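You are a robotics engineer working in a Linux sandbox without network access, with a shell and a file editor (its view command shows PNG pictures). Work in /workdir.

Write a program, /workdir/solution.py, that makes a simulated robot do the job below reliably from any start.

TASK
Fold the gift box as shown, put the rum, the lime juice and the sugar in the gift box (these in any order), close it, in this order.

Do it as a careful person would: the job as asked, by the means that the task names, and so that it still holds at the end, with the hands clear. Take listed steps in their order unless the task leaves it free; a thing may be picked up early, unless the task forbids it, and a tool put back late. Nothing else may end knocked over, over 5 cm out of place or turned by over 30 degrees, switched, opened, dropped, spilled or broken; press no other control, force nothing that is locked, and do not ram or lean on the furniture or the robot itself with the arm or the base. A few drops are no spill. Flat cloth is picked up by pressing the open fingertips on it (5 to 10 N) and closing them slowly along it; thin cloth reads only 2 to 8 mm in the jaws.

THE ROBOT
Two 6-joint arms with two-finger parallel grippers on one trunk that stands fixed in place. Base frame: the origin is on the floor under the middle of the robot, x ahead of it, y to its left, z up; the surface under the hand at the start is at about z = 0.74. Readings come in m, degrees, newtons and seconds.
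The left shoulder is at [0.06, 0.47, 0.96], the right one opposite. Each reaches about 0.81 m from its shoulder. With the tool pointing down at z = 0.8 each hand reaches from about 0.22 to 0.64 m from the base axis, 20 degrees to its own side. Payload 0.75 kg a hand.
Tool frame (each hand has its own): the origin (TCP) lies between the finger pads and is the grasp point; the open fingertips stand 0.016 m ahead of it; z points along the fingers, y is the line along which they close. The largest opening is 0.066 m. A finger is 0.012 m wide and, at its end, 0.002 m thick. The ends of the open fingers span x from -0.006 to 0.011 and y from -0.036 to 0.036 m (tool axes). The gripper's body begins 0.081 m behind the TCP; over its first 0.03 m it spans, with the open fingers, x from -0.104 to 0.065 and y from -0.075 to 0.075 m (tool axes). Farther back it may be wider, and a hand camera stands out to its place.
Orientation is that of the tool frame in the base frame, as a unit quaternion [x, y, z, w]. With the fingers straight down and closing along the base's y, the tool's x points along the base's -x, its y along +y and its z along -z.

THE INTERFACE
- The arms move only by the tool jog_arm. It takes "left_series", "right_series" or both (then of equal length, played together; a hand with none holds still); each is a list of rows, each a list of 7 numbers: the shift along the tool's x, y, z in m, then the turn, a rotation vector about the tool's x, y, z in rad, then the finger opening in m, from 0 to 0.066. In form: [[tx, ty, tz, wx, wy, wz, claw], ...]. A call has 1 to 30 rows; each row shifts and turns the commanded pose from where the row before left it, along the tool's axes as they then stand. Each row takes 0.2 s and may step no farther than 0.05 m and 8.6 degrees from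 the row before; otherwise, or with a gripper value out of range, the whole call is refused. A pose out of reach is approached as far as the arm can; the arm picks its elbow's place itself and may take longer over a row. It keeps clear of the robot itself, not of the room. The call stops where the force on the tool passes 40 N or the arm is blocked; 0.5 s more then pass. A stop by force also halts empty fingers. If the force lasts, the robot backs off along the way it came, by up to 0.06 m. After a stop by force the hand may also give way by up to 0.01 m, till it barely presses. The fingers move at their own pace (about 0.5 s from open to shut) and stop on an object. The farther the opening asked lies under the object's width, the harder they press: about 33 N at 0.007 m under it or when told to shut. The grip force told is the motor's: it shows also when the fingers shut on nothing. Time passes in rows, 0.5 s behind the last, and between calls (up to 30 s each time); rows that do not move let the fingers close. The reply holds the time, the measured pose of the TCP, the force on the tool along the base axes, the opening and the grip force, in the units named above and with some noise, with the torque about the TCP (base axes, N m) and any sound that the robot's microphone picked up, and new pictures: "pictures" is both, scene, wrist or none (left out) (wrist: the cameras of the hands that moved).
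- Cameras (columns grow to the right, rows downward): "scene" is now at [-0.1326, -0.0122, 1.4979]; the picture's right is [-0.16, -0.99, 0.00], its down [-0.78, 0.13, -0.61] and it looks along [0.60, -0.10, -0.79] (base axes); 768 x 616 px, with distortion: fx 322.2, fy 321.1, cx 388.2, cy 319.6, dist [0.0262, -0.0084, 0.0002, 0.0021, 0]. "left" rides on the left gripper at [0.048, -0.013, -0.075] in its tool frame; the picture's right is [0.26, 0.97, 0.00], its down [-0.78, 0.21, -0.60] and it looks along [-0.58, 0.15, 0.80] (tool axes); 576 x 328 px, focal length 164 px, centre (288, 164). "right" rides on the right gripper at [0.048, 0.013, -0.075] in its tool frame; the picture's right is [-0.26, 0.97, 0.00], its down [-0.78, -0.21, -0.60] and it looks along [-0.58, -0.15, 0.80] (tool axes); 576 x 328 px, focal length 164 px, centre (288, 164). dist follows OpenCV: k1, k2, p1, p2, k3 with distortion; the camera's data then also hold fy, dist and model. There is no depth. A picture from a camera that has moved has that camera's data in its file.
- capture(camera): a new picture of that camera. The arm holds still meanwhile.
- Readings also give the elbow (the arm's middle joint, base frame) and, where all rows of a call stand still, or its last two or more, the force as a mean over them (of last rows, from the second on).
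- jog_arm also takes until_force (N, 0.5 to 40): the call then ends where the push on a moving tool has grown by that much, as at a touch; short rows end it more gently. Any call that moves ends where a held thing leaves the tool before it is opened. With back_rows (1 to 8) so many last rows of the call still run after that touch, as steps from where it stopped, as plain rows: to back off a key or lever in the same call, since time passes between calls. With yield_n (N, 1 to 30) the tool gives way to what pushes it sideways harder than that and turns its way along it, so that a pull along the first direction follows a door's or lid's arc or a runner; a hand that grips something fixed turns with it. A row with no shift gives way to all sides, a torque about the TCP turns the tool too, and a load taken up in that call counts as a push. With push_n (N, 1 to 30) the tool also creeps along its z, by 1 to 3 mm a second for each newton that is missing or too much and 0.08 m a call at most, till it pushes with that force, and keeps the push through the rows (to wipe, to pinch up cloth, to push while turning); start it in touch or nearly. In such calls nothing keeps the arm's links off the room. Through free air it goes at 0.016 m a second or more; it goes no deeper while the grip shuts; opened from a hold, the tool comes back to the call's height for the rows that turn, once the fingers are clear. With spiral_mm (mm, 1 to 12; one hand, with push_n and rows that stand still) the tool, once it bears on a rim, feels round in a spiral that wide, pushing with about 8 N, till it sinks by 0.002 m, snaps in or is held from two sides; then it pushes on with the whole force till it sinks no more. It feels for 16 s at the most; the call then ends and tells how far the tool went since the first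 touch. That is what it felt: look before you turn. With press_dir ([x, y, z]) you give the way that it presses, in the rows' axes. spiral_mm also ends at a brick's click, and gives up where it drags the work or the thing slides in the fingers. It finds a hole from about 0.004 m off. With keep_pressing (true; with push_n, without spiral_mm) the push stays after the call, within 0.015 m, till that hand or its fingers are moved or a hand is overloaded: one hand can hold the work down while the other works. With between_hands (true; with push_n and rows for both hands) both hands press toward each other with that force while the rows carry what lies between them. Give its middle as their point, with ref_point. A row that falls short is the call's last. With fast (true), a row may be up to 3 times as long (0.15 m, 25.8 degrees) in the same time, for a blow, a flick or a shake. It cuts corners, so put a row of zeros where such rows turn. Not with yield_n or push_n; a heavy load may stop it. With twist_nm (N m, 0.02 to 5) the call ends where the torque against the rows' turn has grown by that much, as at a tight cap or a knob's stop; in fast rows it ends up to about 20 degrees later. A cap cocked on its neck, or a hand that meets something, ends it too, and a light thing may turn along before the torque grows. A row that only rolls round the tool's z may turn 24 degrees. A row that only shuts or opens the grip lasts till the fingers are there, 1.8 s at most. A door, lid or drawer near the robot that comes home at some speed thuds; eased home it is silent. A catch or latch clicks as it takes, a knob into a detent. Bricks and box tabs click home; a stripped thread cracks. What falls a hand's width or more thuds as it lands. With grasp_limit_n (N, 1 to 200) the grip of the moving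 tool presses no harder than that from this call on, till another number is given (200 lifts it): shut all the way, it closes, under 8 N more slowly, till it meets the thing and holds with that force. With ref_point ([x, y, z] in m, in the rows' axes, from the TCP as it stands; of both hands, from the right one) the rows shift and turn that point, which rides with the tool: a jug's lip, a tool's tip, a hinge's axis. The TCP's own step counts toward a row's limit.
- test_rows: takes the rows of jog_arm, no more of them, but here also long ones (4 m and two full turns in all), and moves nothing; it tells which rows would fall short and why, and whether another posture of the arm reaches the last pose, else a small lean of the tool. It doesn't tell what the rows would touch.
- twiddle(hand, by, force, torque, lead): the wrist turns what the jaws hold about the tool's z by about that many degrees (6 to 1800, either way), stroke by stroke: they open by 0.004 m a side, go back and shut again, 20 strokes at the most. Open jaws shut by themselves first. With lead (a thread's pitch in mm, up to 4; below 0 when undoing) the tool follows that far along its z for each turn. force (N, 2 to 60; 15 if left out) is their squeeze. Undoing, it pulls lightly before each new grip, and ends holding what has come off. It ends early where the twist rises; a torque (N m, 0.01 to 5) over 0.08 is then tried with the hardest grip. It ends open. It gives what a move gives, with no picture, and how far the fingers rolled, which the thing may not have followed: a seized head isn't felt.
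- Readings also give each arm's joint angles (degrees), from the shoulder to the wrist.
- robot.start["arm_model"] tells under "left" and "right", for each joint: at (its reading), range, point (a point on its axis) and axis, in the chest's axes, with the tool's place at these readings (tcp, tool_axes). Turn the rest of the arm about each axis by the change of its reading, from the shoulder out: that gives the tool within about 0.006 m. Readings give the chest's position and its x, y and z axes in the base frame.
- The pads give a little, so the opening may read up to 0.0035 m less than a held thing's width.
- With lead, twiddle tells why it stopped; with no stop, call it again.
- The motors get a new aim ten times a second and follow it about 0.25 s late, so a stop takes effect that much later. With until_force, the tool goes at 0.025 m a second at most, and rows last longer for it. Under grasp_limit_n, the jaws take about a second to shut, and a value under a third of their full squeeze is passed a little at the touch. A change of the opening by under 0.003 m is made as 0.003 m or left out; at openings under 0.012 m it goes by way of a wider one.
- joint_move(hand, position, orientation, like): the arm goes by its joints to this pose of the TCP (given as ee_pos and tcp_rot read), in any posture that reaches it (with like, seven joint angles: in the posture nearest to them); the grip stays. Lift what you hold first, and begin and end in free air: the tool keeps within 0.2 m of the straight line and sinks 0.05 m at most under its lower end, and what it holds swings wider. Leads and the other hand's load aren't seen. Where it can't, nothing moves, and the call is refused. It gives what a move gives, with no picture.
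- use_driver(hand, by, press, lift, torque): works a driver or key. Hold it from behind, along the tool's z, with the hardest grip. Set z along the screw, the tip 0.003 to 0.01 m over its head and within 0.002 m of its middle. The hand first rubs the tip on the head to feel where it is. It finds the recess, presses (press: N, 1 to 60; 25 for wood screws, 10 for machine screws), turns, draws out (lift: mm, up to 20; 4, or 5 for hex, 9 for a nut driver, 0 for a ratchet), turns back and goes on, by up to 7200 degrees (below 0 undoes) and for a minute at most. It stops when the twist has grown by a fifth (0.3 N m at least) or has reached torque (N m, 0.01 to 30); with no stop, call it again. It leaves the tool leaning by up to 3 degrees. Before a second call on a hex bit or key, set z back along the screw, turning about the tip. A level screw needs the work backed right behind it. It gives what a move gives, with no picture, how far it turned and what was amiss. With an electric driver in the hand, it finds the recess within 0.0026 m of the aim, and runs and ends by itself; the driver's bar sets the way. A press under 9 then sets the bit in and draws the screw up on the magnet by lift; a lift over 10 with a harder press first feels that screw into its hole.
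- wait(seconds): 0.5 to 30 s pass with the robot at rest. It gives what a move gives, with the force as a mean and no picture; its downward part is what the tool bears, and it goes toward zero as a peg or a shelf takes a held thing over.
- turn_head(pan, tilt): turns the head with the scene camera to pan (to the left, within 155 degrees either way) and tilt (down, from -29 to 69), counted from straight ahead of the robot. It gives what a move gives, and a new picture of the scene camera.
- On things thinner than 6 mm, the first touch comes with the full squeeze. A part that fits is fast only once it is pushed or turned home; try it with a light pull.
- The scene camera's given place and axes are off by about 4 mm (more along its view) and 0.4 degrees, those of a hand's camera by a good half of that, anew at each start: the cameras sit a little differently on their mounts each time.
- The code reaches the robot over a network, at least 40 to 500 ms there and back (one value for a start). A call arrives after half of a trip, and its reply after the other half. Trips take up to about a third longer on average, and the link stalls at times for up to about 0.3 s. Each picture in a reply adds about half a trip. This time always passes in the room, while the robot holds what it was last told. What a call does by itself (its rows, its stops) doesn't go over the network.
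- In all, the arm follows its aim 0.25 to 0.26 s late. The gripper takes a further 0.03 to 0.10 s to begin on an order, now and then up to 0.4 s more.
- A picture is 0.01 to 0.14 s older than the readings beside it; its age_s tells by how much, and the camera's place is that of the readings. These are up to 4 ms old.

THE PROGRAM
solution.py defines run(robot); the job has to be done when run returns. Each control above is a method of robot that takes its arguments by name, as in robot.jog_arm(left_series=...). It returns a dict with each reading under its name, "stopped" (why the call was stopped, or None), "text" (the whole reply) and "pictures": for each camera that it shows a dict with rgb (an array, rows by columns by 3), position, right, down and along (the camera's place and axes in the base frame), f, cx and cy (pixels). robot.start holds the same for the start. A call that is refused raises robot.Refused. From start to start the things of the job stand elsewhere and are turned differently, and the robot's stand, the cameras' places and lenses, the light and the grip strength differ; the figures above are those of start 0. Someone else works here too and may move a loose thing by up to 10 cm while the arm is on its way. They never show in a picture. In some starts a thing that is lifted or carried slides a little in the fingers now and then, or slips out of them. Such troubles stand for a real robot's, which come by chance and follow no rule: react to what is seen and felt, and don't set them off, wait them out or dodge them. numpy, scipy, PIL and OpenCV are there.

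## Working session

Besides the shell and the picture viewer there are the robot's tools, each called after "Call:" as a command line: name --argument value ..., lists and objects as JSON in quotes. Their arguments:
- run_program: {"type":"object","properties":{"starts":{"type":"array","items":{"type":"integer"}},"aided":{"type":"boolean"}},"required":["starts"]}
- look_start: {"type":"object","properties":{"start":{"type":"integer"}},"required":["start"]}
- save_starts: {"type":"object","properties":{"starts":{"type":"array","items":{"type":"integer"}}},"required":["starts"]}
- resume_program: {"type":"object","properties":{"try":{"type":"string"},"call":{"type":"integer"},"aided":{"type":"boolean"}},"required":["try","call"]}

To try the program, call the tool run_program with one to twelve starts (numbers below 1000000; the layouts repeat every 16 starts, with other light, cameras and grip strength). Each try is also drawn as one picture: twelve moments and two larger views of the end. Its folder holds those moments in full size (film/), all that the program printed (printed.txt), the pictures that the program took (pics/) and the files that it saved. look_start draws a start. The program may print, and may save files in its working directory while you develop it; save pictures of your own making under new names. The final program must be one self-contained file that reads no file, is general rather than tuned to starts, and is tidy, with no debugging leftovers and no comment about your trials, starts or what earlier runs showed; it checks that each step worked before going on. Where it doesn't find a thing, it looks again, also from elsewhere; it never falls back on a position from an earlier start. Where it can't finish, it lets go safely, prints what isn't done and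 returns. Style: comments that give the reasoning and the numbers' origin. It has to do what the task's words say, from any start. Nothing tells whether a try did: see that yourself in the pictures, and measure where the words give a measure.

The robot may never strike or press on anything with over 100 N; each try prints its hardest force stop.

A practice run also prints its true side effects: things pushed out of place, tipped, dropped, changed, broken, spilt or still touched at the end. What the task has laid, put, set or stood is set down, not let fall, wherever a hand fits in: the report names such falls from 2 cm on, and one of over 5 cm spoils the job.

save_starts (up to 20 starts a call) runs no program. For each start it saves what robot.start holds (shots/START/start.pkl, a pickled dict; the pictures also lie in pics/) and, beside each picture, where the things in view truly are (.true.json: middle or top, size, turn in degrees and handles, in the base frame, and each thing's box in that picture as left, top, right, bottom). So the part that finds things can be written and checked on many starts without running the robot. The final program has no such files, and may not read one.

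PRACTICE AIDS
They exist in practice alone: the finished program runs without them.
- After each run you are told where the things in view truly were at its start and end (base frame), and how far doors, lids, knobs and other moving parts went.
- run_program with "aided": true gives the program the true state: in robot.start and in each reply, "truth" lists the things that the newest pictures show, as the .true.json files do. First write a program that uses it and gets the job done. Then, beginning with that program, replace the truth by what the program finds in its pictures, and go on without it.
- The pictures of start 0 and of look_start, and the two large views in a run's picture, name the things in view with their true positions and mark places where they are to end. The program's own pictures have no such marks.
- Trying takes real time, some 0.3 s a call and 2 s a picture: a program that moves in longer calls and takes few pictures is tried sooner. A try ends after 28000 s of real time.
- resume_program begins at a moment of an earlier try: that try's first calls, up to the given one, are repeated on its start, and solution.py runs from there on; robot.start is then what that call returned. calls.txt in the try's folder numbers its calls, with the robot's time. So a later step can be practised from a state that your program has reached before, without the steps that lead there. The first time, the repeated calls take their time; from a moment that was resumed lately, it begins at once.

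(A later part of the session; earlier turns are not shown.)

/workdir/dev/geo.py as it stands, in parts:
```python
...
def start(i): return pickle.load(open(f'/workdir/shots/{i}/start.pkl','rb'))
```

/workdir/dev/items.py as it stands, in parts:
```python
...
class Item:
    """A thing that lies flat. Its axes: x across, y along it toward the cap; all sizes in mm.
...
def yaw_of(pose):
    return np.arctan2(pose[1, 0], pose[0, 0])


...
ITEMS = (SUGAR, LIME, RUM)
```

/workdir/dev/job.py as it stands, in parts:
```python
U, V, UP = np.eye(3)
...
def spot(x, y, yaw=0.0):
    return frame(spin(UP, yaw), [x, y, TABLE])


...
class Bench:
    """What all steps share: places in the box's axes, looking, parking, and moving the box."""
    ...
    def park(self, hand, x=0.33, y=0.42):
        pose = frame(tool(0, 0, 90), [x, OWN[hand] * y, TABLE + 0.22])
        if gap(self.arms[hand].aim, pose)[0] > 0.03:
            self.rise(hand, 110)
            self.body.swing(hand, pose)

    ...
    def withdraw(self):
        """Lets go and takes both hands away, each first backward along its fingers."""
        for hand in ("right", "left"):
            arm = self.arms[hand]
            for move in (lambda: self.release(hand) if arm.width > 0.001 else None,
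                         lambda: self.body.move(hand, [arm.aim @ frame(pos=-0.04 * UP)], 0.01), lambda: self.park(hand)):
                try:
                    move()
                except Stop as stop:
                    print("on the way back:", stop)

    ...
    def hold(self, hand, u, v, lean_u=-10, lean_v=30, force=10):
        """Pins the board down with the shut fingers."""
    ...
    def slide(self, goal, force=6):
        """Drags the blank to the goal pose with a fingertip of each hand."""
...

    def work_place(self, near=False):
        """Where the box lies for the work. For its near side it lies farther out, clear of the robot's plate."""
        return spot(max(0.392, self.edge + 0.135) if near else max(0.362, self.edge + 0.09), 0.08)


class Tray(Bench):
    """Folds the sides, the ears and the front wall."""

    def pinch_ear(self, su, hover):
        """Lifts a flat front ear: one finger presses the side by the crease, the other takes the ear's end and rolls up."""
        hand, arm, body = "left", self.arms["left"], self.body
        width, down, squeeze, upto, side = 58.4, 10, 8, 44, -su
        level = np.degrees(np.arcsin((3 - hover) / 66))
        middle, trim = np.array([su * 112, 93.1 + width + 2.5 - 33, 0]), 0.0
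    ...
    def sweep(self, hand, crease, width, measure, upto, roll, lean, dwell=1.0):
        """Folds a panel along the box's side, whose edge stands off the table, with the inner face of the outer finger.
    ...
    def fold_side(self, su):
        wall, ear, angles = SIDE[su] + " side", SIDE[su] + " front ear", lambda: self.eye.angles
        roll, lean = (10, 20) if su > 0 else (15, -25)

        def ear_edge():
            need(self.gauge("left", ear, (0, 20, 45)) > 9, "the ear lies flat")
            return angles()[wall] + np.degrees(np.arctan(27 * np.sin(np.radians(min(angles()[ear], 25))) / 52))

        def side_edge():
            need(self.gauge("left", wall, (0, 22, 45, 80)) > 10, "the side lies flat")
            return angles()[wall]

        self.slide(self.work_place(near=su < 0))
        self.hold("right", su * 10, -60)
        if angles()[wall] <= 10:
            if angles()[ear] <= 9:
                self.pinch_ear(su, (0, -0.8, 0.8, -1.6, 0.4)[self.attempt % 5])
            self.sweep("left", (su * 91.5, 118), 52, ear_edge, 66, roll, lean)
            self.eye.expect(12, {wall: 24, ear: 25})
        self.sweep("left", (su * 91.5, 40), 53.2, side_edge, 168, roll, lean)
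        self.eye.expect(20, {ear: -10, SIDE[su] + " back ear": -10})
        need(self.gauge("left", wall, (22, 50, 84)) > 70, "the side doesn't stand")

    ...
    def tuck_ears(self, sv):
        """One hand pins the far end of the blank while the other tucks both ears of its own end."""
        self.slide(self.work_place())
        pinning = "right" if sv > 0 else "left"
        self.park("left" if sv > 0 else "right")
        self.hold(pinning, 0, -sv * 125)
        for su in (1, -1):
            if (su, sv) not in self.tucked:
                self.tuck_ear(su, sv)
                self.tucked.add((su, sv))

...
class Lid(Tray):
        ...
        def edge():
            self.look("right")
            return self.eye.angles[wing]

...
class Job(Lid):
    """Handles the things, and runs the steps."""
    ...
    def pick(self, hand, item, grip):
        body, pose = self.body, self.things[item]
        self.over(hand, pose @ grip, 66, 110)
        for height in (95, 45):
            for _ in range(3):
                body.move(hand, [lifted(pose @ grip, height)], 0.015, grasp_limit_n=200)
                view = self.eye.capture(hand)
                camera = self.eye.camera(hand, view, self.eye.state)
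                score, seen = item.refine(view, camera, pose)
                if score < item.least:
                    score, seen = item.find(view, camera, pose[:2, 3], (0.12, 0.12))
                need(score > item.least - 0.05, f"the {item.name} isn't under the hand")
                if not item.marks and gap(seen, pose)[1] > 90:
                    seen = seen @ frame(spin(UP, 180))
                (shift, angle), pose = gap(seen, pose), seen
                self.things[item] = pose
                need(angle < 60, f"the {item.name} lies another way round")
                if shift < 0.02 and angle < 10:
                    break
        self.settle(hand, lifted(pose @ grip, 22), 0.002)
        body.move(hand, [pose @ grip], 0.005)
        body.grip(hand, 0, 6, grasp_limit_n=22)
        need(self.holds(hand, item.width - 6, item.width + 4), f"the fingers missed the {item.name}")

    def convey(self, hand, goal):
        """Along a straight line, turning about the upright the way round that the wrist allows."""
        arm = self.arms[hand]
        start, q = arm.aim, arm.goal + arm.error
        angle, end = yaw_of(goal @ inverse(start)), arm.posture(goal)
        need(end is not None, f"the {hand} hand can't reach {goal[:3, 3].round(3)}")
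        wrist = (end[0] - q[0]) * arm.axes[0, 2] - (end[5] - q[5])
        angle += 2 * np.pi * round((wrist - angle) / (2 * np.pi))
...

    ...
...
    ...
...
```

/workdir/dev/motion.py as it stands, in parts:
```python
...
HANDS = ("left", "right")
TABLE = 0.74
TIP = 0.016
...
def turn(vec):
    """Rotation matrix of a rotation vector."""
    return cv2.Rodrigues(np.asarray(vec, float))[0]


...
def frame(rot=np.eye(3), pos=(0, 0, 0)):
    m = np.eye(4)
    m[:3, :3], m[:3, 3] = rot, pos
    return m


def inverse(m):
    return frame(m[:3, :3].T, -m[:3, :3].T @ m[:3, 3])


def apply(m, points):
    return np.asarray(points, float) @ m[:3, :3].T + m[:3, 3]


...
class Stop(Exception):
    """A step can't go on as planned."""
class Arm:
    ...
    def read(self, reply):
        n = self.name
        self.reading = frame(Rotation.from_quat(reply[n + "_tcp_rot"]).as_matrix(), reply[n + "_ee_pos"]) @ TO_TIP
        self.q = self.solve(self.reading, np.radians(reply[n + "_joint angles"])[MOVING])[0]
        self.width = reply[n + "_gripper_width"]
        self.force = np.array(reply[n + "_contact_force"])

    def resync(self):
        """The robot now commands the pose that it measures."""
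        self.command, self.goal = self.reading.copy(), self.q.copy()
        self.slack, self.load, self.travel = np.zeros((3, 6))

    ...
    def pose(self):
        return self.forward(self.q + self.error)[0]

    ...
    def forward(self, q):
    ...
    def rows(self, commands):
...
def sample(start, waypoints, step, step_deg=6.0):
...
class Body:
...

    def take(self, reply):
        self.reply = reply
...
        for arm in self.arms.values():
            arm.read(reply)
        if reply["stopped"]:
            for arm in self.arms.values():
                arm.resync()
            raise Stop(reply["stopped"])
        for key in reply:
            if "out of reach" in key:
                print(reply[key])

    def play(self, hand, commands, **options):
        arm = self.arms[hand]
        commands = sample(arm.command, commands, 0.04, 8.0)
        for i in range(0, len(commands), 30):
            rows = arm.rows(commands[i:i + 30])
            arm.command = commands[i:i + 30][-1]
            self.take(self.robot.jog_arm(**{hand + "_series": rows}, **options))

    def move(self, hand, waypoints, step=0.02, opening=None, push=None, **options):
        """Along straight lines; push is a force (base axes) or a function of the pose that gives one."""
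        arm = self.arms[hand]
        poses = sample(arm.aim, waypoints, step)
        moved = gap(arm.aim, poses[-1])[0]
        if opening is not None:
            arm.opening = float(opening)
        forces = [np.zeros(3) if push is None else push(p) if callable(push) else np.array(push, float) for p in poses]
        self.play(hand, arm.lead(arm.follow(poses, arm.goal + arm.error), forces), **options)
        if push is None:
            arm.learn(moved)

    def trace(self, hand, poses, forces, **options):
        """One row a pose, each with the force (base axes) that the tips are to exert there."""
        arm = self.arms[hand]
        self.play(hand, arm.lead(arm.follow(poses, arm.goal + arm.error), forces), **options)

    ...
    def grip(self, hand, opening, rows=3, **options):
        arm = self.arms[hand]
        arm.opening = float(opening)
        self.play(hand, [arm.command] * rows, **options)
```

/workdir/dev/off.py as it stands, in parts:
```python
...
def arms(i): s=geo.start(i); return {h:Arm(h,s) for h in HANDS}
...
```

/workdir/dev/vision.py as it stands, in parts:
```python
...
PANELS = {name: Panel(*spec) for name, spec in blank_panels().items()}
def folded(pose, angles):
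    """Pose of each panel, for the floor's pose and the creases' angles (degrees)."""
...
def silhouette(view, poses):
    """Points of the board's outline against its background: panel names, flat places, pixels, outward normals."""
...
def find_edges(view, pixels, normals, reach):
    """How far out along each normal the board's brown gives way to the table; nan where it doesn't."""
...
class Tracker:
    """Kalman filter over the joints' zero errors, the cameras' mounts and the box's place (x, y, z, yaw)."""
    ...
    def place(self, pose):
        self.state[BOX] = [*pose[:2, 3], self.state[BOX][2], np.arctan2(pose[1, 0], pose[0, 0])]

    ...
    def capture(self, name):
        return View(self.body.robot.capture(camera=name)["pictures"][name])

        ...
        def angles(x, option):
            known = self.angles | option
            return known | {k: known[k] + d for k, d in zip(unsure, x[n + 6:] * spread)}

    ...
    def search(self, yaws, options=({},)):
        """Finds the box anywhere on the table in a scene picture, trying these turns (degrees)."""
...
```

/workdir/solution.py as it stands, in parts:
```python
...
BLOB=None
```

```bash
        turned = lambda s: frame(turn([0, 0, s * angle]) @ start[:3, :3], blend(start, goal, s)[:3, 3])
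        self.body.move(hand, [turned(s) for s in np.linspace(0, 1, int(abs(angle) / 0.1) + 2)[1:-1]] + [goal], 0.015)

    def set_down(self, hand, item, pose):
        self.settle(hand, lifted(pose, 25), 0.002)
        self.body.move(hand, [lifted(pose, -1.5)] * 3, 0.004)
        self.body.grip(hand, item.width / 1000 + 0.007, 4, grasp_limit_n=200)
        self.body.move(hand, [lifted(pose, 25), lifted(pose, 75)], 0.008)

    def in_the_way(self, item, pose):
        """Whether the blank or the hands would meet a thing that lies here while the box is folded."""
        corners = apply(pose, item.corners)
        if ((corners[:, 0] < 0.575) & (corners[:, 1] > -0.41) & (corners[:, 1] < 0.385)).any():
            return True
        for s in np.linspace(0, 1, 6):
            u, v, _ = apply(inverse(blend(self.eye.box, self.work_place(near=True), s)), corners).T * 1000
            if ((np.abs(u) < 160) & (v > -395) & (v < 225)).any() and s > 0:
                return True
        return False

    def shift(self, item):
        """Lays a thing on a free spot at the side, well in reach."""
        pose = self.things[item]
        hand = "left" if pose[1, 3] > 0 else "right"
        others = [other[:2, 3] for thing, other in self.things.items() if thing is not item]
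        goals = [spot(x, OWN[hand] * y, yaw) for x in np.arange(max(0.32, self.edge + 0.07), 0.54, 0.03)
                 for y in np.arange(0.44, 0.57, 0.02) for yaw in np.degrees(yaw_of(pose)) + np.arange(-90, 91, 30)]
        goals = [g for g in goals if all(np.linalg.norm(g[:2, 3] - other) > 0.135 for other in others) and not self.in_the_way(item, g)]
        goals.sort(key=lambda g: gap(g, pose) @ np.array([1, 0.001]))
        grips = (self.grip_on(item, roll, lean, az) for roll in (0, 8, -8) for lean in (0, 12, -12, 24, -24, 36, -36, 45, -45) for az in (0, 180))
        for grip in grips:
            if self.in_reach(hand, pose @ grip, lifted(pose @ grip, 100)):
                goal = next((g for g in goals[:40] if self.in_reach(hand, g @ grip, lifted(g @ grip, 75))), None)
                if goal is not None:
                    break
        else:
            raise Stop(f"the {item.name} is out of reach")
        self.pick(hand, item, grip)
        self.rise(hand, 45)
        self.convey(hand, lifted(goal @ grip, 35))
        self.set_down(hand, item, goal @ grip)
        self.things[item] = goal

    def clear_table(self):
        for item in ITEMS:
            self.survey(item)
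        for _ in range(2 * len(ITEMS)):
            blocking = [item for item in ITEMS if self.in_the_way(item, self.things[item])]
            if not blocking:
                return
            self.shift(blocking[0])
            self.survey(blocking[0])
        raise Stop("a thing stays in the way")

    def turn_box(self):
        """Turns the open box to face the robot, so that both hands can come in low over its sides."""
        self.park("right")
        goal = spot(self.work_place()[0, 3], -0.02, 90)
        for _ in range(3):
            self.carry(goal)
            self.release("left", 25)
            self.park("left")
            self.eye.loosen(0.008, 0.08)
            self.look("scene")
            if gap(self.eye.box, goal)[0] < 0.02 and gap(self.eye.box, goal)[1] < 8:
                return
        raise Stop("the box doesn't turn")

    def load(self, item):
        self.survey(item)
        for _ in range(2):
            pose = self.things[item]
            hand = "left" if pose[1, 3] > self.eye.box[1, 3] else "right"
            goal = lambda: self.eye.box @ item.place
            ways = [(self.grip_on(item, 0, -8, az), flip) for az in ((0, 180) if item.marks else (0,)) for flip in ((0,) if item.marks else (0, 180))]
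            ways = [(grip, flip) for grip, flip in ways if self.in_reach(
                hand, goal() @ grip, *(lifted(pose @ frame(spin(UP, flip)) @ grip, z) for z in (0, 100)))]
            if ways:
                break
            self.shift(item)
        need(ways, f"the {item.name} is out of reach")
        grip, flip = ways[0]
        self.things[item] = pose @ frame(spin(UP, flip))
        self.pick(hand, item, grip)
        held = lambda: inverse(self.eye.box) @ goal() @ grip
        beside = lambda u, z: self.at([u, 25, held()[2, 3] * 1000 + z], held()[:3, :3])
        self.rise(hand, 45)
        self.convey(hand, beside(OWN[hand] * 185, 32))
        self.body.move(hand, [beside(OWN[hand] * 170, 64), beside(held()[0, 3] * 1000, 64), lifted(goal() @ grip, 64)], 0.012)
        self.look(hand)
        self.set_down(hand, item, goal() @ grip)
        self.body.move(hand, [beside(held()[0, 3] * 1000, 100)], 0.012)
        view = self.eye.capture(hand)
        score, pose = item.refine(view, self.eye.camera(hand, view, self.eye.state), goal(), TABLE + BOARD)
        self.body.move(hand, [beside(OWN[hand] * 185, 100)])
        need(score > item.least - 0.1, f"the {item.name} isn't seen in the box")
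        self.things[item] = pose

    def steps(self):
        return [("find the blank", self.locate), ("calibrate the hands", self.calibrate), ("clear the table", self.clear_table),
                *((f"fold the {SIDE[su]} side", partial(self.fold_side, su)) for su in (-1, 1)),
                ("tuck the front ears", partial(self.tuck_ears, 1)), ("tuck the back ears", partial(self.tuck_ears, -1)),
                ("fold the front wall", self.fold_front),
                *((f"crease the {SIDE[su]} back ear", partial(self.flatten_ear, su)) for su in SIDE),
                ("raise the lid", self.raise_lid),
                *((f"fold the {SIDE[su]} wing", partial(self.fold_wing, su)) for su in SIDE),
                ("fold the flap", self.fold_flap),
                *((f"crease the {SIDE[su]} wing", partial(self.crease_wing, su)) for su in SIDE),
                ("raise the back wall", self.raise_back_wall), ("turn the box", self.turn_box),
                *((f"put in the {item.name}", partial(self.load, item)) for item in ITEMS),
                ("close the box", self.close)]

    def do(self, name, action):
        """Tries a step till its checks pass; between tries the hands go away and the box is found anew."""
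        for self.attempt in range(5):
            try:
                if self.attempt:
                    self.locate()
                action()
                return True
            except (Stop, self.robot.Refused) as stop:
                print(f"{name}: {stop}")
                self.withdraw()
        return False
E
python3 - <<'E'
s=open('/workdir/dev/motion.py').read()
s=s.replace("import numpy as np\n","from functools import partial\n\nimport numpy as np\n",1)
s=s.replace('''        self.arms = {h: Arm(h, robot.start) for h in HANDS}
''','''        self.arms = {h: Arm(h, robot.start) for h in HANDS}
        self.clicks = 0
''')
s=s.replace('''        self.reply = reply
''','''        self.reply = reply
        self.clicks += str(reply.get("heard", "")).count("click")
''')
open('/workdir/dev/motion.py','w').write(s)
E
grep -n "left the tool\|leaves\|stopped" runs/05[3-7]*/printed.txt | cut -c1-260 | head -5; grep -h "turn_head" runs/0*/calls.txt | head -2
```

```text
runs/053_start9/printed.txt:1:   stopped in row 3 (left hand): the held thing left the tool; the commanded pose is now the measured one
runs/053_start9/printed.txt:2:   stopped in row 3 (left hand): the held thing left the tool; the commanded pose is now the measured one
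runs/053_start9/printed.txt:3:   stopped in row 3 (left hand): the held thing left the tool; the commanded pose is now the measured one
runs/054_start9/printed.txt:27:stopped in row 3 (left hand): the force on the tool passed its limit at 44 N (the readings are from after the stop); the commanded pose is now the measured one
16 23.0 s turn_head
```

```bash
cd /workdir; python3 - <<'E'
s=open('/workdir/dev/motion.py').read()
a=s.index('    def take(self, reply)'); b=s.index('    def move(self, hand')
s=s[:a]+'''    def take(self, reply):
        self.clicks += str(reply.get("heard", "")).count("click")
        for arm in self.arms.values():
            arm.read(reply)
        if reply["stopped"]:
            for arm in self.arms.values():
                arm.resync()
            raise Stop(reply["stopped"])

    def play(self, hand, commands, **options):
        arm, state = self.arms[hand], (self.arms[hand].goal, self.arms[hand].slack, self.arms[hand].load)
        while commands:
            commands = sample(arm.command, commands, 0.04, 8.0)
            rows, arm.command = arm.rows(commands[:30]), commands[:30][-1]
            try:
                self.take(self.robot.jog_arm(**{hand + "_series": rows}, **options))
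                commands = commands[30:]
            except Stop as stop:
                # Board that springs out from between the fingers ends a call as a dropped thing does.
                if self.carrying or "left the tool" not in str(stop):
                    raise
                row = re.search(r"row (\\d+)", str(stop))
                commands = commands[min(int(row[1]) if row else 1, len(commands) - 1):] if len(commands) > 1 else []
                arm.goal, arm.slack, arm.load = state

'''+s[b:]
s=s.replace("self.clicks = 0\n","self.clicks, self.carrying = 0, False\n").replace("from functools import partial\n","import re\nfrom functools import partial\n")
open('/workdir/dev/motion.py','w').write(s)
s=open('/workdir/dev/job.py').read()
s=s.replace('''f"the fingers missed the {item.name}")
''','''f"the fingers missed the {item.name}")
        body.carrying = True
''')
s=s.replace('''        self.body.grip(hand, item.width / 1000 + 0.007''','''        self.body.carrying = False
        self.body.grip(hand, item.width / 1000 + 0.007''')
s=s.replace('''each first backward along its fingers."""
''','''each first backward along its fingers."""
        self.body.carrying = False
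''')
open('/workdir/dev/job.py','w').write(s)
E
cat > dev/dbg.py <<'E'

import pickle,sys,traceback
np.set_printoptions(precision=1,suppress=True,linewidth=200)
SHORT={'front wall':'FW','wall top':'WT','inner wall':'IW','left front ear':'fFE','right front ear':'nFE','left back ear':'fBE','right back ear':'nBE','lid flap':'FL','left side':'fS','right side':'nS','left lid wing':'fW','right lid wing':'nW','lid':'LID','back wall':'BW'}
MINE={'FW':'front wall','WT':'wall top','IW':'inner wall','fFE':'far front ear','nFE':'near front ear','fBE':'far back ear','nBE':'near back ear','FL':'flap','fS':'far side','nS':'near side','fW':'far wing','nW':'near wing','LID':'lid','BW':'back wall'}
SAID={}; _print=print; LOG=[]; JOB=[]
def log(*a):
    with open('log.txt','a') as f: _print(*[round(float(x),1) if isinstance(x,(float,np.floating)) else x for x in a],file=f)
def print(*a): _print(*[str(x)[:110] for x in a]); log('!!',*a)
class Spy:
    """counts calls, keeps the newest truth"""
    def __init__(s,robot,n=0): s._r=robot; s.start=robot.start; s.Refused=robot.Refused; s.n=n; s.T={}; s.fresh={}; s.time=0; s.note(robot.start)
    def note(s,reply):
        t=reply.get('truth') or []; s.time=reply.get('time',s.time)
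        if isinstance(t,dict): t=t['things']
        if reply.get('pictures'):
            s.fresh={x['name']:x for x in t}
            if 'gift box back wall' not in s.fresh and 'gift box lid' in s.fresh and 'gift box' in s.fresh:
                p=apply(inverse(true_box(s.fresh)),s.fresh['gift box lid']['pivot'])*1000
                s.fresh['gift box back wall']={'now':float(np.degrees(np.arctan2(p[2]-1.5,-96.7-p[1])))}
            s.T.update(s.fresh)
    def __getattr__(s,k):
        f=getattr(s._r,k)
        def call(**kw):
            s.n+=1; r=f(**kw); s.note(r)
            if r.get('heard'): log('      SOUND',s.n,r['heard'])
            if r.get('stopped'): log('      STOP',s.n,r['stopped'][:90])
            for key in r:
                if 'out of reach' in key or 'short' in key: log('      REACH',s.n,key[:80],str(r[key])[:150])
            return r
        return call
def true_box(T):
    b=T['gift box']; a=np.radians((b['yaw']+360)%360-180)
    return frame(turn([0,0,a]),[b['centre'][0],b['centre'][1],TABLE])
def state(T):
    now={s:round(T['gift box '+n]['now']) for n,s in SHORT.items() if 'gift box '+n in T}
    for n in ('gift box','rum','lime juice','sugar'):
        if n in T: b=T[n]; now[n.split()[-1] if n=='gift box' else n.split()[0]]='(%d %d %d y%d t%d)'%(*[round(1000*c) for c in b['centre']],(b['yaw']+(360 if n=='gift box' else 180))%360-180,b['tilt'])
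    new={k:v for k,v in now.items() if (SAID.get(k)!=v if isinstance(v,str) else abs(SAID.get(k,0)-v)>1)}; SAID.update(new); return ' '.join('%s%s'%kv for kv in new.items())
def truth_angles(T): return {MINE[s]:T['gift box '+n]['now'] for n,s in SHORT.items() if 'gift box '+n in T}
def wrong(eye,T):
    t=truth_angles(T); return ' '.join('%s %.0f/%.0f'%(s,eye.angles[n],t[n]) for s,n in MINE.items() if n in t and abs(eye.angles[n]-t[n])>5)
def snap(tag='',cam='scene'):
    r=JOB[0].robot
    if not r.T: log(tag,'#%d t%d'%(r.n,r.time)); return
    r.capture(camera=cam); log(tag,'#%d t%d'%(r.n,r.time),state(r.fresh))
def overlay(view,poses):
    im=view.rgb.clip(0,255).astype(np.uint8).copy()
    n,pl,px,nr=silhouette(view,poses); o=find_edges(view,px,nr,3) if len(px) else []
    for p,k in zip(px,o): cv2.circle(im,tuple((p+.5).astype(int)),1,(0,0,255) if abs(k)<1.2 else (255,0,0),-1)
    return im
def checkpoint(i,job):
    def dump(o): return {k:v for k,v in o.__dict__.items() if k not in ('body','eye','arms','robot','shown','things')}
    pickle.dump(dict(i=i,n=job.robot.n,T=job.robot.T,things={k.name:v for k,v in job.things.items()},job=dump(job),eye=dump(job.eye),body=dump(job.body),arms={h:dump(a) for h,a in job.arms.items()}),open('ck_%s.pkl'%i,'wb'))
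def restore(robot,blob):
    import base64,zlib
    d=pickle.loads(zlib.decompress(base64.b64decode(blob))); r=Spy(robot,d['n']); r.T={**d['T'],**r.T}
    def make(c,v): o=c.__new__(c); o.__dict__.update(v); return o
    body=make(Body,d['body']); body.arms={h:make(Arm,v) for h,v in d['arms'].items()}; body.robot=r
    eye=make(Tracker,d['eye']); eye.body=body; job=make(Job,d['job']); job.body=body; job.eye=eye; job.arms=body.arms; job.robot=r
    job.things={it:d['things'][it.name] for it in ITEMS if it.name in d['things']}
    for k,v in FRESH.items(): job.__dict__.setdefault(k,v)
    return job,d['i']
FRESH={}
_look=Tracker.look
LOOKS=[]
def spy_look(self,name,view=None,tries=1,options=({},)):
    view=view or self.capture(name); r=self.body.robot
    rec=dict(pos=view.pose[:3,3],mean=view.rgb.mean(),n=r.n,name=name,state=self.state.copy(),cov=self.cov.copy(),angles=dict(self.angles),unsure=dict(self.unsure),options=options,tries=tries,T=dict(r.fresh),arms={h:(a.q.copy(),a.reading.copy(),a.width) for h,a in self.body.arms.items()})
    ok=_look(self,name,view,tries,options); LOOKS.append(rec)
    e=''
    if 'gift box' in r.fresh: d=inverse(true_box(r.fresh))@self.box; e='err %s %.1f'%(d[:2,3]*1000,np.degrees(yaw_of(d)))
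    log('      look #%d'%r.n,*self.last,e,'|',state(r.fresh),'| est/true',wrong(self,r.fresh))
    return ok
Tracker.look=spy_look
def watch(cls,name,cam='scene'):
    f=getattr(cls,name)
    def g(self,*a,**k):
        out=f(self,*a,**k); snap('   after %s %s'%(name,' '.join(getattr(x,'name',str(x)) for x in a if isinstance(x,(int,str,Item)))),cam); return out
    setattr(cls,name,g)
_refine=Item.refine
def spy_refine(self,view,camera,pose,floor=TABLE):
    s,p=_refine(self,view,camera,pose,floor)
    if s>0.4: log('      item',self.name,'%.2f'%s,p[:2,3]*1000,np.degrees(yaw_of(p)))
    return s,p
Item.refine=spy_refine
_holds=Bench.holds
def spy_holds(self,hand,a,b):
    log('      width',hand,self.arms[hand].width*1000); return _holds(self,hand,a,b)
Bench.holds=spy_holds
_withdraw=Bench.withdraw
def spy_withdraw(self):
    snap('   FAILED')
    for h in HANDS:
        if self.arms[h].pose[2,3]<TABLE+0.2: snap('   FAILED '+h,h)
    _withdraw(self)
Bench.withdraw=spy_withdraw
def drive(robot,until=99,blob=None,skip=()):
    job,i0=restore(robot,blob) if blob else (Job(Spy(robot)),0); JOB.append(job)
    try:
        for i,(name,action) in enumerate(job.steps()):
            if i<i0 or i>until or i in skip: continue
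            log('==',i,name); ok=job.do(name,action); snap('   end'); checkpoint(i+1,job)
            if not ok: print('GAVE UP',i,name); break
    finally:
        pickle.dump(LOOKS,open('looks.pkl','wb'))
    return job
E
cat > dev/run.py <<'E'
for n in ('pinch_ear','sweep','tuck_ear','pick','set_down','slide','press_lid','lift_lid'): watch(Job,n)
def run(robot):
    drive(robot,UNTIL,BLOB)
E
cat > dev/mk.sh <<'E'
# usage: mk.sh until [rundir-prefix checkpoint]
cd /workdir; cat dev/motion.py dev/vision.py dev/items.py dev/job.py dev/dbg.py dev/run.py > solution.py
python3 - "$@" <<'PY'
import sys,glob,base64,zlib,pickle,ast
blob=None
if len(sys.argv)>3:
    f=glob.glob('/workdir/runs/%s*/ck_%s.pkl'%(sys.argv[2],sys.argv[3]))[0]; raw=open(f,'rb').read(); blob=base64.b64encode(zlib.compress(raw)).decode(); print(f,'call',pickle.loads(raw)['n'])
open('/workdir/solution.py','a').write('\nUNTIL=%s\nBLOB=%r\n'%(sys.argv[1],blob)); ast.parse(open('/workdir/solution.py').read())
PY
E
cat > dev/dry.py <<'E'
"""kinematic dry run: prints reach margins and clearances of each step"""
import sys,pickle,json,glob,numpy as np
exec(''.join(open('/workdir/dev/%s.py'%n).read() for n in ('motion','vision','items','job')))
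from scipy.spatial import cKDTree
np.set_printoptions(precision=1,suppress=True,linewidth=200)
def boxpts(x,y,z,n=4): return np.array(np.meshgrid(np.linspace(*x,n),np.linspace(*y,n),np.linspace(*z,n))).reshape(3,-1).T
HANDPTS=np.vstack([boxpts((-22,22),(-75,75),(-120,-81),6),boxpts((35,60),(-25,25),(-100,-72)),boxpts((-108,-50),(-30,30),(-135,-81)),boxpts((-28,28),(-28,28),(-230,-120),5)])/1000-[0,0,TIP]
class Dry:
    class Refused(Exception): pass
    def __init__(s,i): s.start=pickle.load(open('/workdir/shots/%d/start.pkl'%i,'rb')); s.stat={}
    def wait(s,**k): pass
    def turn_head(s,**k): pass
def truth(i):
    T={}
    for f in glob.glob('/workdir/shots/%d/pics/*.true.json'%i):
        t=json.load(open(f)); T.update({x['name']:x for x in (t['things'] if isinstance(t,dict) else t)})
    return T
def dry(i=9,edge=None):
    j=Job(Dry(i)); T=truth(i); t=T['gift box']; j.eye.place(spot(*t['centre'][:2],t['yaw']-180)); b=j.body; st=j.robot.stat
    j.edge=edge or (0.296 if i==2 else 0.23); j.things={it:spot(*T[it.name]['centre'][:2],T[it.name]['yaw']) for it in ITEMS}; j.shifts=[]
    def low(k,v): st[k]=min(st.get(k,9e9),v)
    def visit(hand,q):
        arm=b.arms[hand]; arm.q=q; pose=arm.forward(q)[0]; P=apply(pose,HANDPTS)
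        o=b.arms['right' if hand=='left' else 'left']; O=apply(o.pose,HANDPTS)
        low('hands',1000*cKDTree(O).query(P)[0].min()); low('table',1000*(P[:,2].min()-TABLE))
        low('plate',1000*np.maximum(P[:,0]-.175,P[:,2]-.838).min()); low('-card',-1000*(P[:,0]-.58*(P[:,2]-TABLE)).max())
        low('straight',np.degrees(q[2])); low('J5',abs(np.degrees(q[4]))); low('limit',np.degrees(np.minimum(q-arm.limits[:,0],arm.limits[:,1]-q).min()))
        if j.eye.angles['back wall']>20 and j.check_lid:
            F=folded(j.eye.box,j.eye.angles); L=np.vstack([apply(F[n],PANELS[n].rim[::2,0]) for n in ('lid','flap','far wing','near wing')]+[apply(F['lid'],boxpts((-.087,.087),(-.33,-.15),(0,0),10))])
            pts=arm.forward(q)[2]; fore=pts[2]+np.linspace(0,1,20)[:,None]*(pts[4]-pts[2])
            low('lid',1000*min(cKDTree(L).query(P)[0].min(),cKDTree(L).query(fore)[0].min()-0.04))
    j.check_lid=True
    for h,arm in b.arms.items():
        def lead(path,forces,arm=arm,h=h):
            for q in path: visit(h,q)
            arm.goal=path[-1]; return [arm.forward(q)[0] for q in path]
        arm.lead=lead; arm.learn=lambda m:None
    def play(hand,commands,**k): b.arms[hand].command=commands[-1]; b.arms[hand].width=0.061 if k.get('grasp_limit_n')==8 else b.arms[hand].opening; b.clicks+=1
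    b.play=play
    def look(name,view=None,tries=1,options=({},)):
        if len(options)>1:
            k=list(options[0]); j.eye.angles.update(options[0] if len(k)>1 else options[1] if k[0].endswith('ear') or (k[0].endswith('side') and len(options)==4) else options[-1])
        return True
    j.eye.look=look; j.eye.capture=lambda n:None; j.eye.camera=lambda *a:None; j.survey=lambda it:[j.park(h) for h in HANDS]
    j.holds=lambda hand,a,c:(a,c) not in ((-1,1),) or b.arms[hand].opening==0
    Item.refine=lambda self,v,c,pose,floor=0:(0.9,pose)
    b.together=lambda paths,f:[b.trace(h,p,[f]*len(p)) for h,p in paths.items()]
    sh=j.shift
    def shift(it): sh(it); j.shifts.append(it.name[0])
    j.shift=shift
    for h in HANDS: j.park(h)
    def do(name,f,quiet=False):
        st.clear()
        try: f(); r=''
        except Stop as e: r=str(e)
        if not quiet or r: print('%-26s'%name,' '.join('%s %.0f'%kv for kv in st.items()),r)
        return dict(st)
    j.dry=do
    return j
if __name__=='__main__':
    for i in map(int,sys.argv[1:]):
        j=dry(i); print('start',i)
        for name,f in j.steps()[2:]: j.dry(name,f)
        print(j.shifts)
E
python3 dev/dry.py 9 2
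```

```text
start 9
clear the table            hands 631 table 96 plate 48 -card -332 straight 121 J5 25 limit 38 
fold the near side         hands 28 table 45 plate -3 -card -439 straight 83 J5 1 limit 24 
fold the far side          hands 32 table 46 plate 66 -card -524 straight 38 J5 22 limit 3 
tuck the front ears        hands 92 table 48 plate 39 -card -465 straight 80 J5 17 limit 17 
tuck the back ears         hands 112 table 48 plate 39 -card -453 straight 39 J5 18 limit 9 
fold the front wall        hands 30 table 39 plate 22 -card -422 straight 72 J5 21 limit 27 
crease the far back ear    hands 59 table 87 plate 124 -card -487 straight 60 J5 39 limit 16 
crease the near back ear   hands 56 table 87 plate 52 -card -407 straight 89 J5 24 limit 32 
raise the lid              hands 125 table 67 plate 74 -card -419 straight 69 J5 32 limit 37 
fold the far wing          hands 197 table 150 plate 126 -card -529 straight 63 J5 32 limit 26 
fold the near wing         hands 242 table 157 plate 59 -card -346 straight 81 J5 14 limit 34 
fold the flap              hands 221 table 93 plate 127 -card -406 straight 100 J5 39 limit 37 
crease the far wing        hands 242 table 88 plate 135 -card -470 straight 77 J5 36 limit 31 
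crease the near wing       hands 229 table 88 plate 17 -card -374 straight 98 J5 19 limit 44 
raise the back wall        hands 132 table 43 plate 83 -card -432 straight 93 J5 28 limit 32 
turn the box               hands 281 table 102 plate 17 -card -402 straight 64 J5 45 limit 20 lid -16 
put in the sugar           hands 302 table 91 plate 31 -card -402 straight 57 J5 19 limit 16 lid 26 
put in the lime juice      hands 343 table 89 plate 28 -card -690 straight 32 J5 37 limit 6 lid 64 
put in the rum             hands 490 table 82 plate 102 -card -690 straight 35 J5 38 limit 7 lid 108 the left hand can't reach [0.4 0.2 0.8]
close the box              hands 173 table 48 plate 17 -card -575 straight 66 J5 31 limit 20 lid 1 
['s', 'r']
start 2
clear the table            hands 631 table 95 plate 116 -card -531 straight 91 J5 30 limit 33 
fold the near side         hands 28 table 45 plate 29 -card -509 straight 75 J5 4 limit 20 
fold the far side          hands 95 table 48 plate 95 -card -503 straight 75 J5 25 limit 21 the left hand can't reach [0.5 0.2 0.8]
tuck the front ears        hands 112 table 48 plate 39 -card -562 straight 55 J5 19 limit 15 
tuck the back ears         hands 134 table 48 plate 83 -card -525 straight 30 J5 20 limit 3 the right hand can't reach [ 0.5 -0.   0.8]
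fold the front wall        hands 32 table 39 plate 41 -card -517 straight 25 J5 23 limit 4 
crease the far back ear    hands 59 table 87 plate 148 -card -511 straight 52 J5 42 limit 12 
crease the near back ear   hands 56 table 87 plate 76 -card -431 straight 83 J5 27 limit 31 
raise the lid              hands 125 table 67 plate 98 -card -443 straight 64 J5 35 limit 34 
fold the far wing          hands 197 table 150 plate 145 -card -553 straight 52 J5 34 limit 21 
fold the near wing         hands 242 table 157 plate 59 -card -374 straight 73 J5 17 limit 37 
fold the flap              hands 221 table 93 plate 151 -card -430 straight 96 J5 42 limit 34 
crease the far wing        hands 242 table 88 plate 159 -card -494 straight 69 J5 39 limit 27 
crease the near wing       hands 229 table 88 plate 38 -card -399 straight 93 J5 21 limit 42 
raise the back wall        hands 132 table 43 plate 83 -card -456 straight 88 J5 30 limit 30 
turn the box               hands 280 table 102 plate 41 -card -426 straight 60 J5 47 limit 18 lid -16 
put in the sugar           hands 303 table 91 plate 60 -card -435 straight 49 J5 39 limit 12 lid 26 
put in the lime juice      hands 343 table 89 plate 49 -card -524 straight 81 J5 38 limit 29 lid 78 
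put in the rum             hands 490 table 91 plate 103 -card -522 straight 98 J5 51 limit 36 lid 111 the left hand can't reach [0.4 0.2 0.8]
close the box              hands 173 table 48 plate 41 -card -494 straight 62 J5 33 limit 18 lid 1 
['s', 'l', 'r']
```

```bash
cd /workdir; python3 - <<'E'
s=open('/workdir/dev/job.py').read()
a=s.index('    def work_place('); b=s.index('class Tray')
s=s[:a]+'''    def work_place(self, x=0.362, inside=0.09, y=0.07):
        """Where the box lies for the work: at x, but with its middle this far inside the table's edge."""
        return spot(max(x, self.edge + inside), y)

    def first_place(self):
        """The near side is folded farther out, where its ear lies on the table and the hand clears the robot's plate."""
        return self.work_place(0.396, 0.135, 0.075)


'''+s[b:]
s=s.replace("self.slide(self.work_place(near=su < 0))","self.slide(self.first_place() if su < 0 else self.work_place(inside=0.055, y=0.085))")
s=s.replace('''        self.slide(self.work_place())
        pinning''','''        self.slide(self.work_place(inside=0.055, y=0.08))
        pinning''')
s=s.replace("self.work_place(near=True)","self.first_place()")
open('/workdir/dev/job.py','w').write(s)
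E
cat > /tmp/t.py <<'E'
exec(open('/workdir/dev/dry.py').read().split("if __name__")[0])
j=dry(9); print(j.arms['left'].axes, j.arms['right'].axes[0])
for su in (-1,1):
  for (u,v,lu,lv) in ((su*10,-60,-10,30),(0,-80,-10,30),(-su*20,-60,-su*15,30),(-su*30,-80,-su*10,30)):
    j=dry(9); j.eye.place(j.first_place() if su<0 else spot(.362,.085)); print(su,u,v,lu,lv)
    j.dry('hold',lambda:j.hold('right',u,v,lu,lv)); j.dry('pinch',lambda:j.pinch_ear(su,0))
    roll, lean = (10, 20) if su > 0 else (15, -25)
    j.dry('sweep1',lambda:j.sweep('left',(su*91.5,118),52,lambda:10,66,roll,lean)); j.dry('sweep2',lambda:j.sweep('left',(su*91.5,40),53.2,lambda:24,168,roll,lean))
E
python3 /tmp/t.py
```

```text
[[ 0.   0.  -1. ]
 [ 0.7  0.7  0. ]
 [ 0.7  0.7  0. ]
 [-0.7  0.7  0.1]
 [ 0.7  0.7 -0. ]
 [ 0.  -0.   1. ]] [0. 0. 1.]
-1 -10 -60 -10 30
hold                       hands 333 table 48 plate 143 -card -438 straight 84 J5 23 limit 24 
pinch                      hands 28 table 45 plate 44 -card -342 straight 85 J5 30 limit 24 
sweep1                     hands 67 table 47 plate 1 -card -296 straight 98 J5 6 limit 28 
sweep2                     hands 60 table 51 plate 5 -card -400 straight 104 J5 2 limit 36 
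-1 0 -80 -10 30
hold                       hands 353 table 48 plate 153 -card -448 straight 87 J5 23 limit 25 
pinch                      hands 48 table 45 plate 44 -card -342 straight 85 J5 30 limit 24 
sweep1                     hands 87 table 47 plate 1 -card -296 straight 98 J5 6 limit 28 
sweep2                     hands 80 table 51 plate 5 -card -400 straight 104 J5 2 limit 36 
-1 20 -60 15 30
hold                       hands 337 table 44 plate 188 -card -507 straight 59 J5 57 limit 12 
pinch                      hands 43 table 45 plate 44 -card -342 straight 85 J5 30 limit 24 
sweep1                     hands 95 table 47 plate 1 -card -296 straight 98 J5 6 limit 28 
sweep2                     hands 62 table 51 plate 5 -card -400 straight 104 J5 2 limit 36 
-1 30 -80 10 30
hold                       hands 356 table 47 plate 185 -card -507 straight 68 J5 50 limit 16 
pinch                      hands 57 table 45 plate 44 -card -342 straight 85 J5 30 limit 24 
sweep1                     hands 114 table 47 plate 1 -card -296 straight 98 J5 6 limit 28 
sweep2                     hands 82 table 51 plate 5 -card -400 straight 104 J5 2 limit 36 
1 10 -60 -10 30
hold                       hands 323 table 48 plate 129 -card -424 straight 84 J5 22 limit 24 
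pinch                      hands 32 table 46 plate 174 -card -488 straight 41 J5 48 limit 4 
sweep1                     hands 49 table 59 plate 185 -card -524 straight 61 J5 53 limit 22 
sweep2                     hands 51 table 63 plate 130 -card -518 straight 67 J5 33 limit 19 
1 0 -80 -10 30
hold                       hands 341 table 48 plate 119 -card -414 straight 91 J5 19 limit 27 
pinch                      hands 52 table 46 plate 174 -card -488 straight 41 J5 48 limit 4 
sweep1                     hands 69 table 59 plate 185 -card -524 straight 61 J5 53 limit 22 
sweep2                     hands 71 table 63 plate 130 -card -518 straight 67 J5 33 limit 19 
1 -20 -60 -15 30
hold                       hands 321 table 47 plate 90 -card -380 straight 92 J5 13 limit 27 
pinch                      hands 36 table 46 plate 174 -card -488 straight 41 J5 48 limit 4 
sweep1                     hands 67 table 59 plate 185 -card -524 straight 61 J5 53 limit 22 
sweep2                     hands 52 table 63 plate 130 -card -518 straight 67 J5 33 limit 19 
1 -30 -80 -10 30
hold                       hands 341 table 48 plate 89 -card -384 straight 96 J5 16 limit 29 
pinch                      hands 55 table 46 plate 174 -card -488 straight 41 J5 48 limit 4 
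sweep1                     hands 86 table 59 plate 185 -card -524 straight 61 J5 53 limit 22 
sweep2                     hands 72 table 63 plate 130 -card -518 straight 67 J5 33 limit 19 
```

```bash
cd /workdir; sed -i 's/wrist = (end\[0\] - q\[0\]) \* arm.axes\[0, 2\] - (end\[5\] - q\[5\])/wrist = (end - q)[[0, 5]] @ arm.axes[[0, 5], 2]/; s/self.hold("right", su \* 10, -60)/self.hold("right", -su * 20, -85, -su * 8)/' dev/job.py; cat > /tmp/t.py <<'E'
exec(open('/workdir/dev/dry.py').read().split("if __name__")[0])
su=-1
for x,y,roll,lean in ((.396,.075,15,-25),(.396,.075,15,-32),(.396,.075,15,-38),(.396,.05,15,-32),(.396,.075,12,-30),(.396,.1,15,-32),(.396,.075,15,-15),(.396,.075,15,10),(.431,.075,15,-32)):
    j=dry(9); j.eye.place(spot(x,y)); print(x,y,roll,lean)
    j.dry('hold',lambda:j.hold('right',20,-85,8),1); j.dry('pinch',lambda:j.pinch_ear(su,0),1)
    j.dry('sweep1',lambda:j.sweep('left',(su*91.5,118),52,lambda:10,66,roll,lean)); j.dry('sweep2',lambda:j.sweep('left',(su*91.5,40),53.2,lambda:24,168,roll,lean))
E
python3 /tmp/t.py; grep -h "sweep('left',\[-91" runs/0[34]*/solution.py | sort | uniq -c; grep -h "j.slide" runs/03[6-9]*/solution.py runs/04[0-2]*/solution.py | cut -c1-120
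```

```text
0.396 0.075 15 -25
sweep1                     hands 115 table 47 plate 1 -card -296 straight 98 J5 6 limit 28 
sweep2                     hands 86 table 51 plate 5 -card -400 straight 104 J5 2 limit 36 
0.396 0.075 15 -32
sweep1                     hands 115 table 31 plate 1 -card -298 straight 98 J5 13 limit 32 
sweep2                     hands 99 table 35 plate 5 -card -404 straight 108 J5 7 limit 31 
0.396 0.075 15 -38
sweep1                     hands 115 table 17 plate 1 -card -306 straight 98 J5 21 limit 31 
sweep2                     hands 110 table 21 plate 6 -card -408 straight 110 J5 13 limit 30 
0.396 0.05 15 -32
sweep1                     hands 115 table 31 plate 1 -card -298 straight 92 J5 11 limit 29 
sweep2                     hands 99 table 35 plate 5 -card -404 straight 104 J5 6 limit 32 
0.396 0.075 12 -30
sweep1                     hands 115 table 36 plate 5 -card -302 straight 98 J5 14 limit 35 
sweep2                     hands 95 table 40 plate 9 -card -403 straight 107 J5 8 limit 36 
0.396 0.1 15 -32
sweep1                     hands 115 table 31 plate 1 -card -298 straight 104 J5 16 limit 29 
sweep2                     hands 99 table 35 plate 5 -card -404 straight 112 J5 9 limit 31 
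0.396 0.075 15 -15
sweep1                     hands 115 table 69 plate 1 -card -296 straight 98 J5 5 limit 20 
sweep2                     hands 67 table 73 plate 5 -card -395 straight 98 J5 15 limit 27 
0.396 0.075 15 10
sweep1                     hands 115 table 81 plate 1 -card -296 straight 98 J5 39 limit 20 
sweep2                     hands 40 table 85 plate 5 -card -392 straight 81 J5 49 limit 23 
0.431 0.075 15 -32
sweep1                     hands 115 table 31 plate 30 -card -333 straight 93 J5 16 limit 38 
sweep2                     hands 99 table 35 plate 35 -card -439 straight 101 J5 10 limit 32 
      2         j.sweep('left',[-91.5,50],-U,53.2,1,truth_angles(b.robot.T)['near side'],168,roll=15,lean=-25)
```

```bash
cd /workdir; sed -i 's/self.hold("right", -su \* 20, -85, -su \* 8)/self.hold("right", -su * 10, -88, -su * 8, force=12)/; s/roll, lean = (10, 20) if su > 0 else (15, -25)/roll, lean = (10, 20) if su > 0 else (13, 0)/; s/(su \* 91.5, 40), 53.2/(su * 91.5, 45), 53.2/' dev/job.py; cat > /tmp/t.py <<'E'
exec(open('/workdir/dev/dry.py').read().split("if __name__")[0])
worst={}
for i in range(16):
    j=dry(i)
    for name,f in j.steps()[2:]:
        for k,v in j.dry('%d %s'%(i,name),f,1).items():
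            w=worst.setdefault(name,{}); w[k]=min(w.get(k,(9e9,0)),(v,i))
    print(i,j.shifts,end='; ')
print()
for n,w in worst.items(): print('%-26s'%n,' '.join('%s %.0f(%d)'%(k,*v) for k,v in w.items()))
E
time python3 /tmp/t.py
```

```text
0 ['l', 'r']; 1 ['s', 'l', 'r']; 2 ['s', 'l', 'r']; 3 ['s', 'l']; 4 ['s', 'l', 'r']; 5 ['s', 'l', 'r']; 6 ['s', 'l', 'r']; 7 ['s', 'r', 'l']; 8 ['s', 'l']; 9 ['s', 'r']; 10 ['s', 'l']; 11 ['s']; 12 ['s', 'l', 'r']; 13 ['s', 'l', 'r']; 14 ['s', 'l', 'r']; 15 ['l', 'r']; 
clear the table            hands 474(8) table 95(1) plate 23(0) -card -622(5) straight 61(12) J5 21(0) limit 19(12)
fold the near side         hands 56(2) table 45(2) plate 5(10) -card -524(8) straight 67(2) J5 16(6) limit 16(2)
fold the far side          hands 61(10) table 46(2) plate 77(14) -card -524(3) straight 41(10) J5 20(4) limit 4(7)
tuck the front ears        hands 112(6) table 48(10) plate 39(5) -card -465(3) straight 81(10) J5 17(4) limit 17(1)
tuck the back ears         hands 112(7) table 48(2) plate 39(12) -card -453(2) straight 36(15) J5 18(4) limit 7(15)
fold the front wall        hands 30(7) table 39(2) plate 22(5) -card -463(2) straight 74(12) J5 22(11) limit 27(2)
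crease the far back ear    hands 59(2) table 87(2) plate 124(12) -card -511(2) straight 55(2) J5 38(4) limit 14(2)
crease the near back ear   hands 56(12) table 87(5) plate 52(11) -card -431(2) straight 86(2) J5 24(4) limit 32(2)
raise the lid              hands 125(12) table 67(3) plate 74(12) -card -443(2) straight 67(2) J5 32(14) limit 34(2)
fold the far wing          hands 197(12) table 150(2) plate 126(12) -card -553(2) straight 54(2) J5 32(1) limit 22(2)
fold the near wing         hands 242(12) table 157(14) plate 59(14) -card -372(2) straight 75(2) J5 15(15) limit 33(4)
fold the flap              hands 221(12) table 93(2) plate 127(5) -card -430(2) straight 98(2) J5 39(7) limit 35(2)
crease the far wing        hands 242(12) table 88(2) plate 135(10) -card -494(2) straight 71(2) J5 36(14) limit 28(2)
crease the near wing       hands 229(2) table 88(1) plate 17(11) -card -399(2) straight 94(2) J5 18(7) limit 43(2)
raise the back wall        hands 132(12) table 43(3) plate 83(14) -card -456(2) straight 90(2) J5 28(3) limit 31(2)
turn the box               hands 280(2) table 102(15) plate 17(6) -card -426(2) straight 60(2) J5 46(9) limit 18(2) lid -11(10)
put in the sugar           hands 302(7) table 91(2) plate 30(3) -card -515(0) straight 49(2) J5 18(3) limit 12(2) lid 26(4)
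put in the lime juice      hands 343(7) table 42(7) plate 28(7) -card -690(9) straight 32(9) J5 25(0) limit 4(7) lid 64(9)
put in the rum             hands 301(6) table 64(4) plate 30(14) -card -690(9) straight 35(9) J5 18(11) limit 7(9) lid 28(5)
close the box              hands 173(2) table 48(5) plate 17(12) -card -448(2) straight 62(2) J5 31(3) limit 18(2) lid 1(14)
real	1m38.918s
user	1m38.045s
sys	0m0.097s
```

```bash
cd /workdir; sh dev/mk.sh 7
```

```text
(no output)
```

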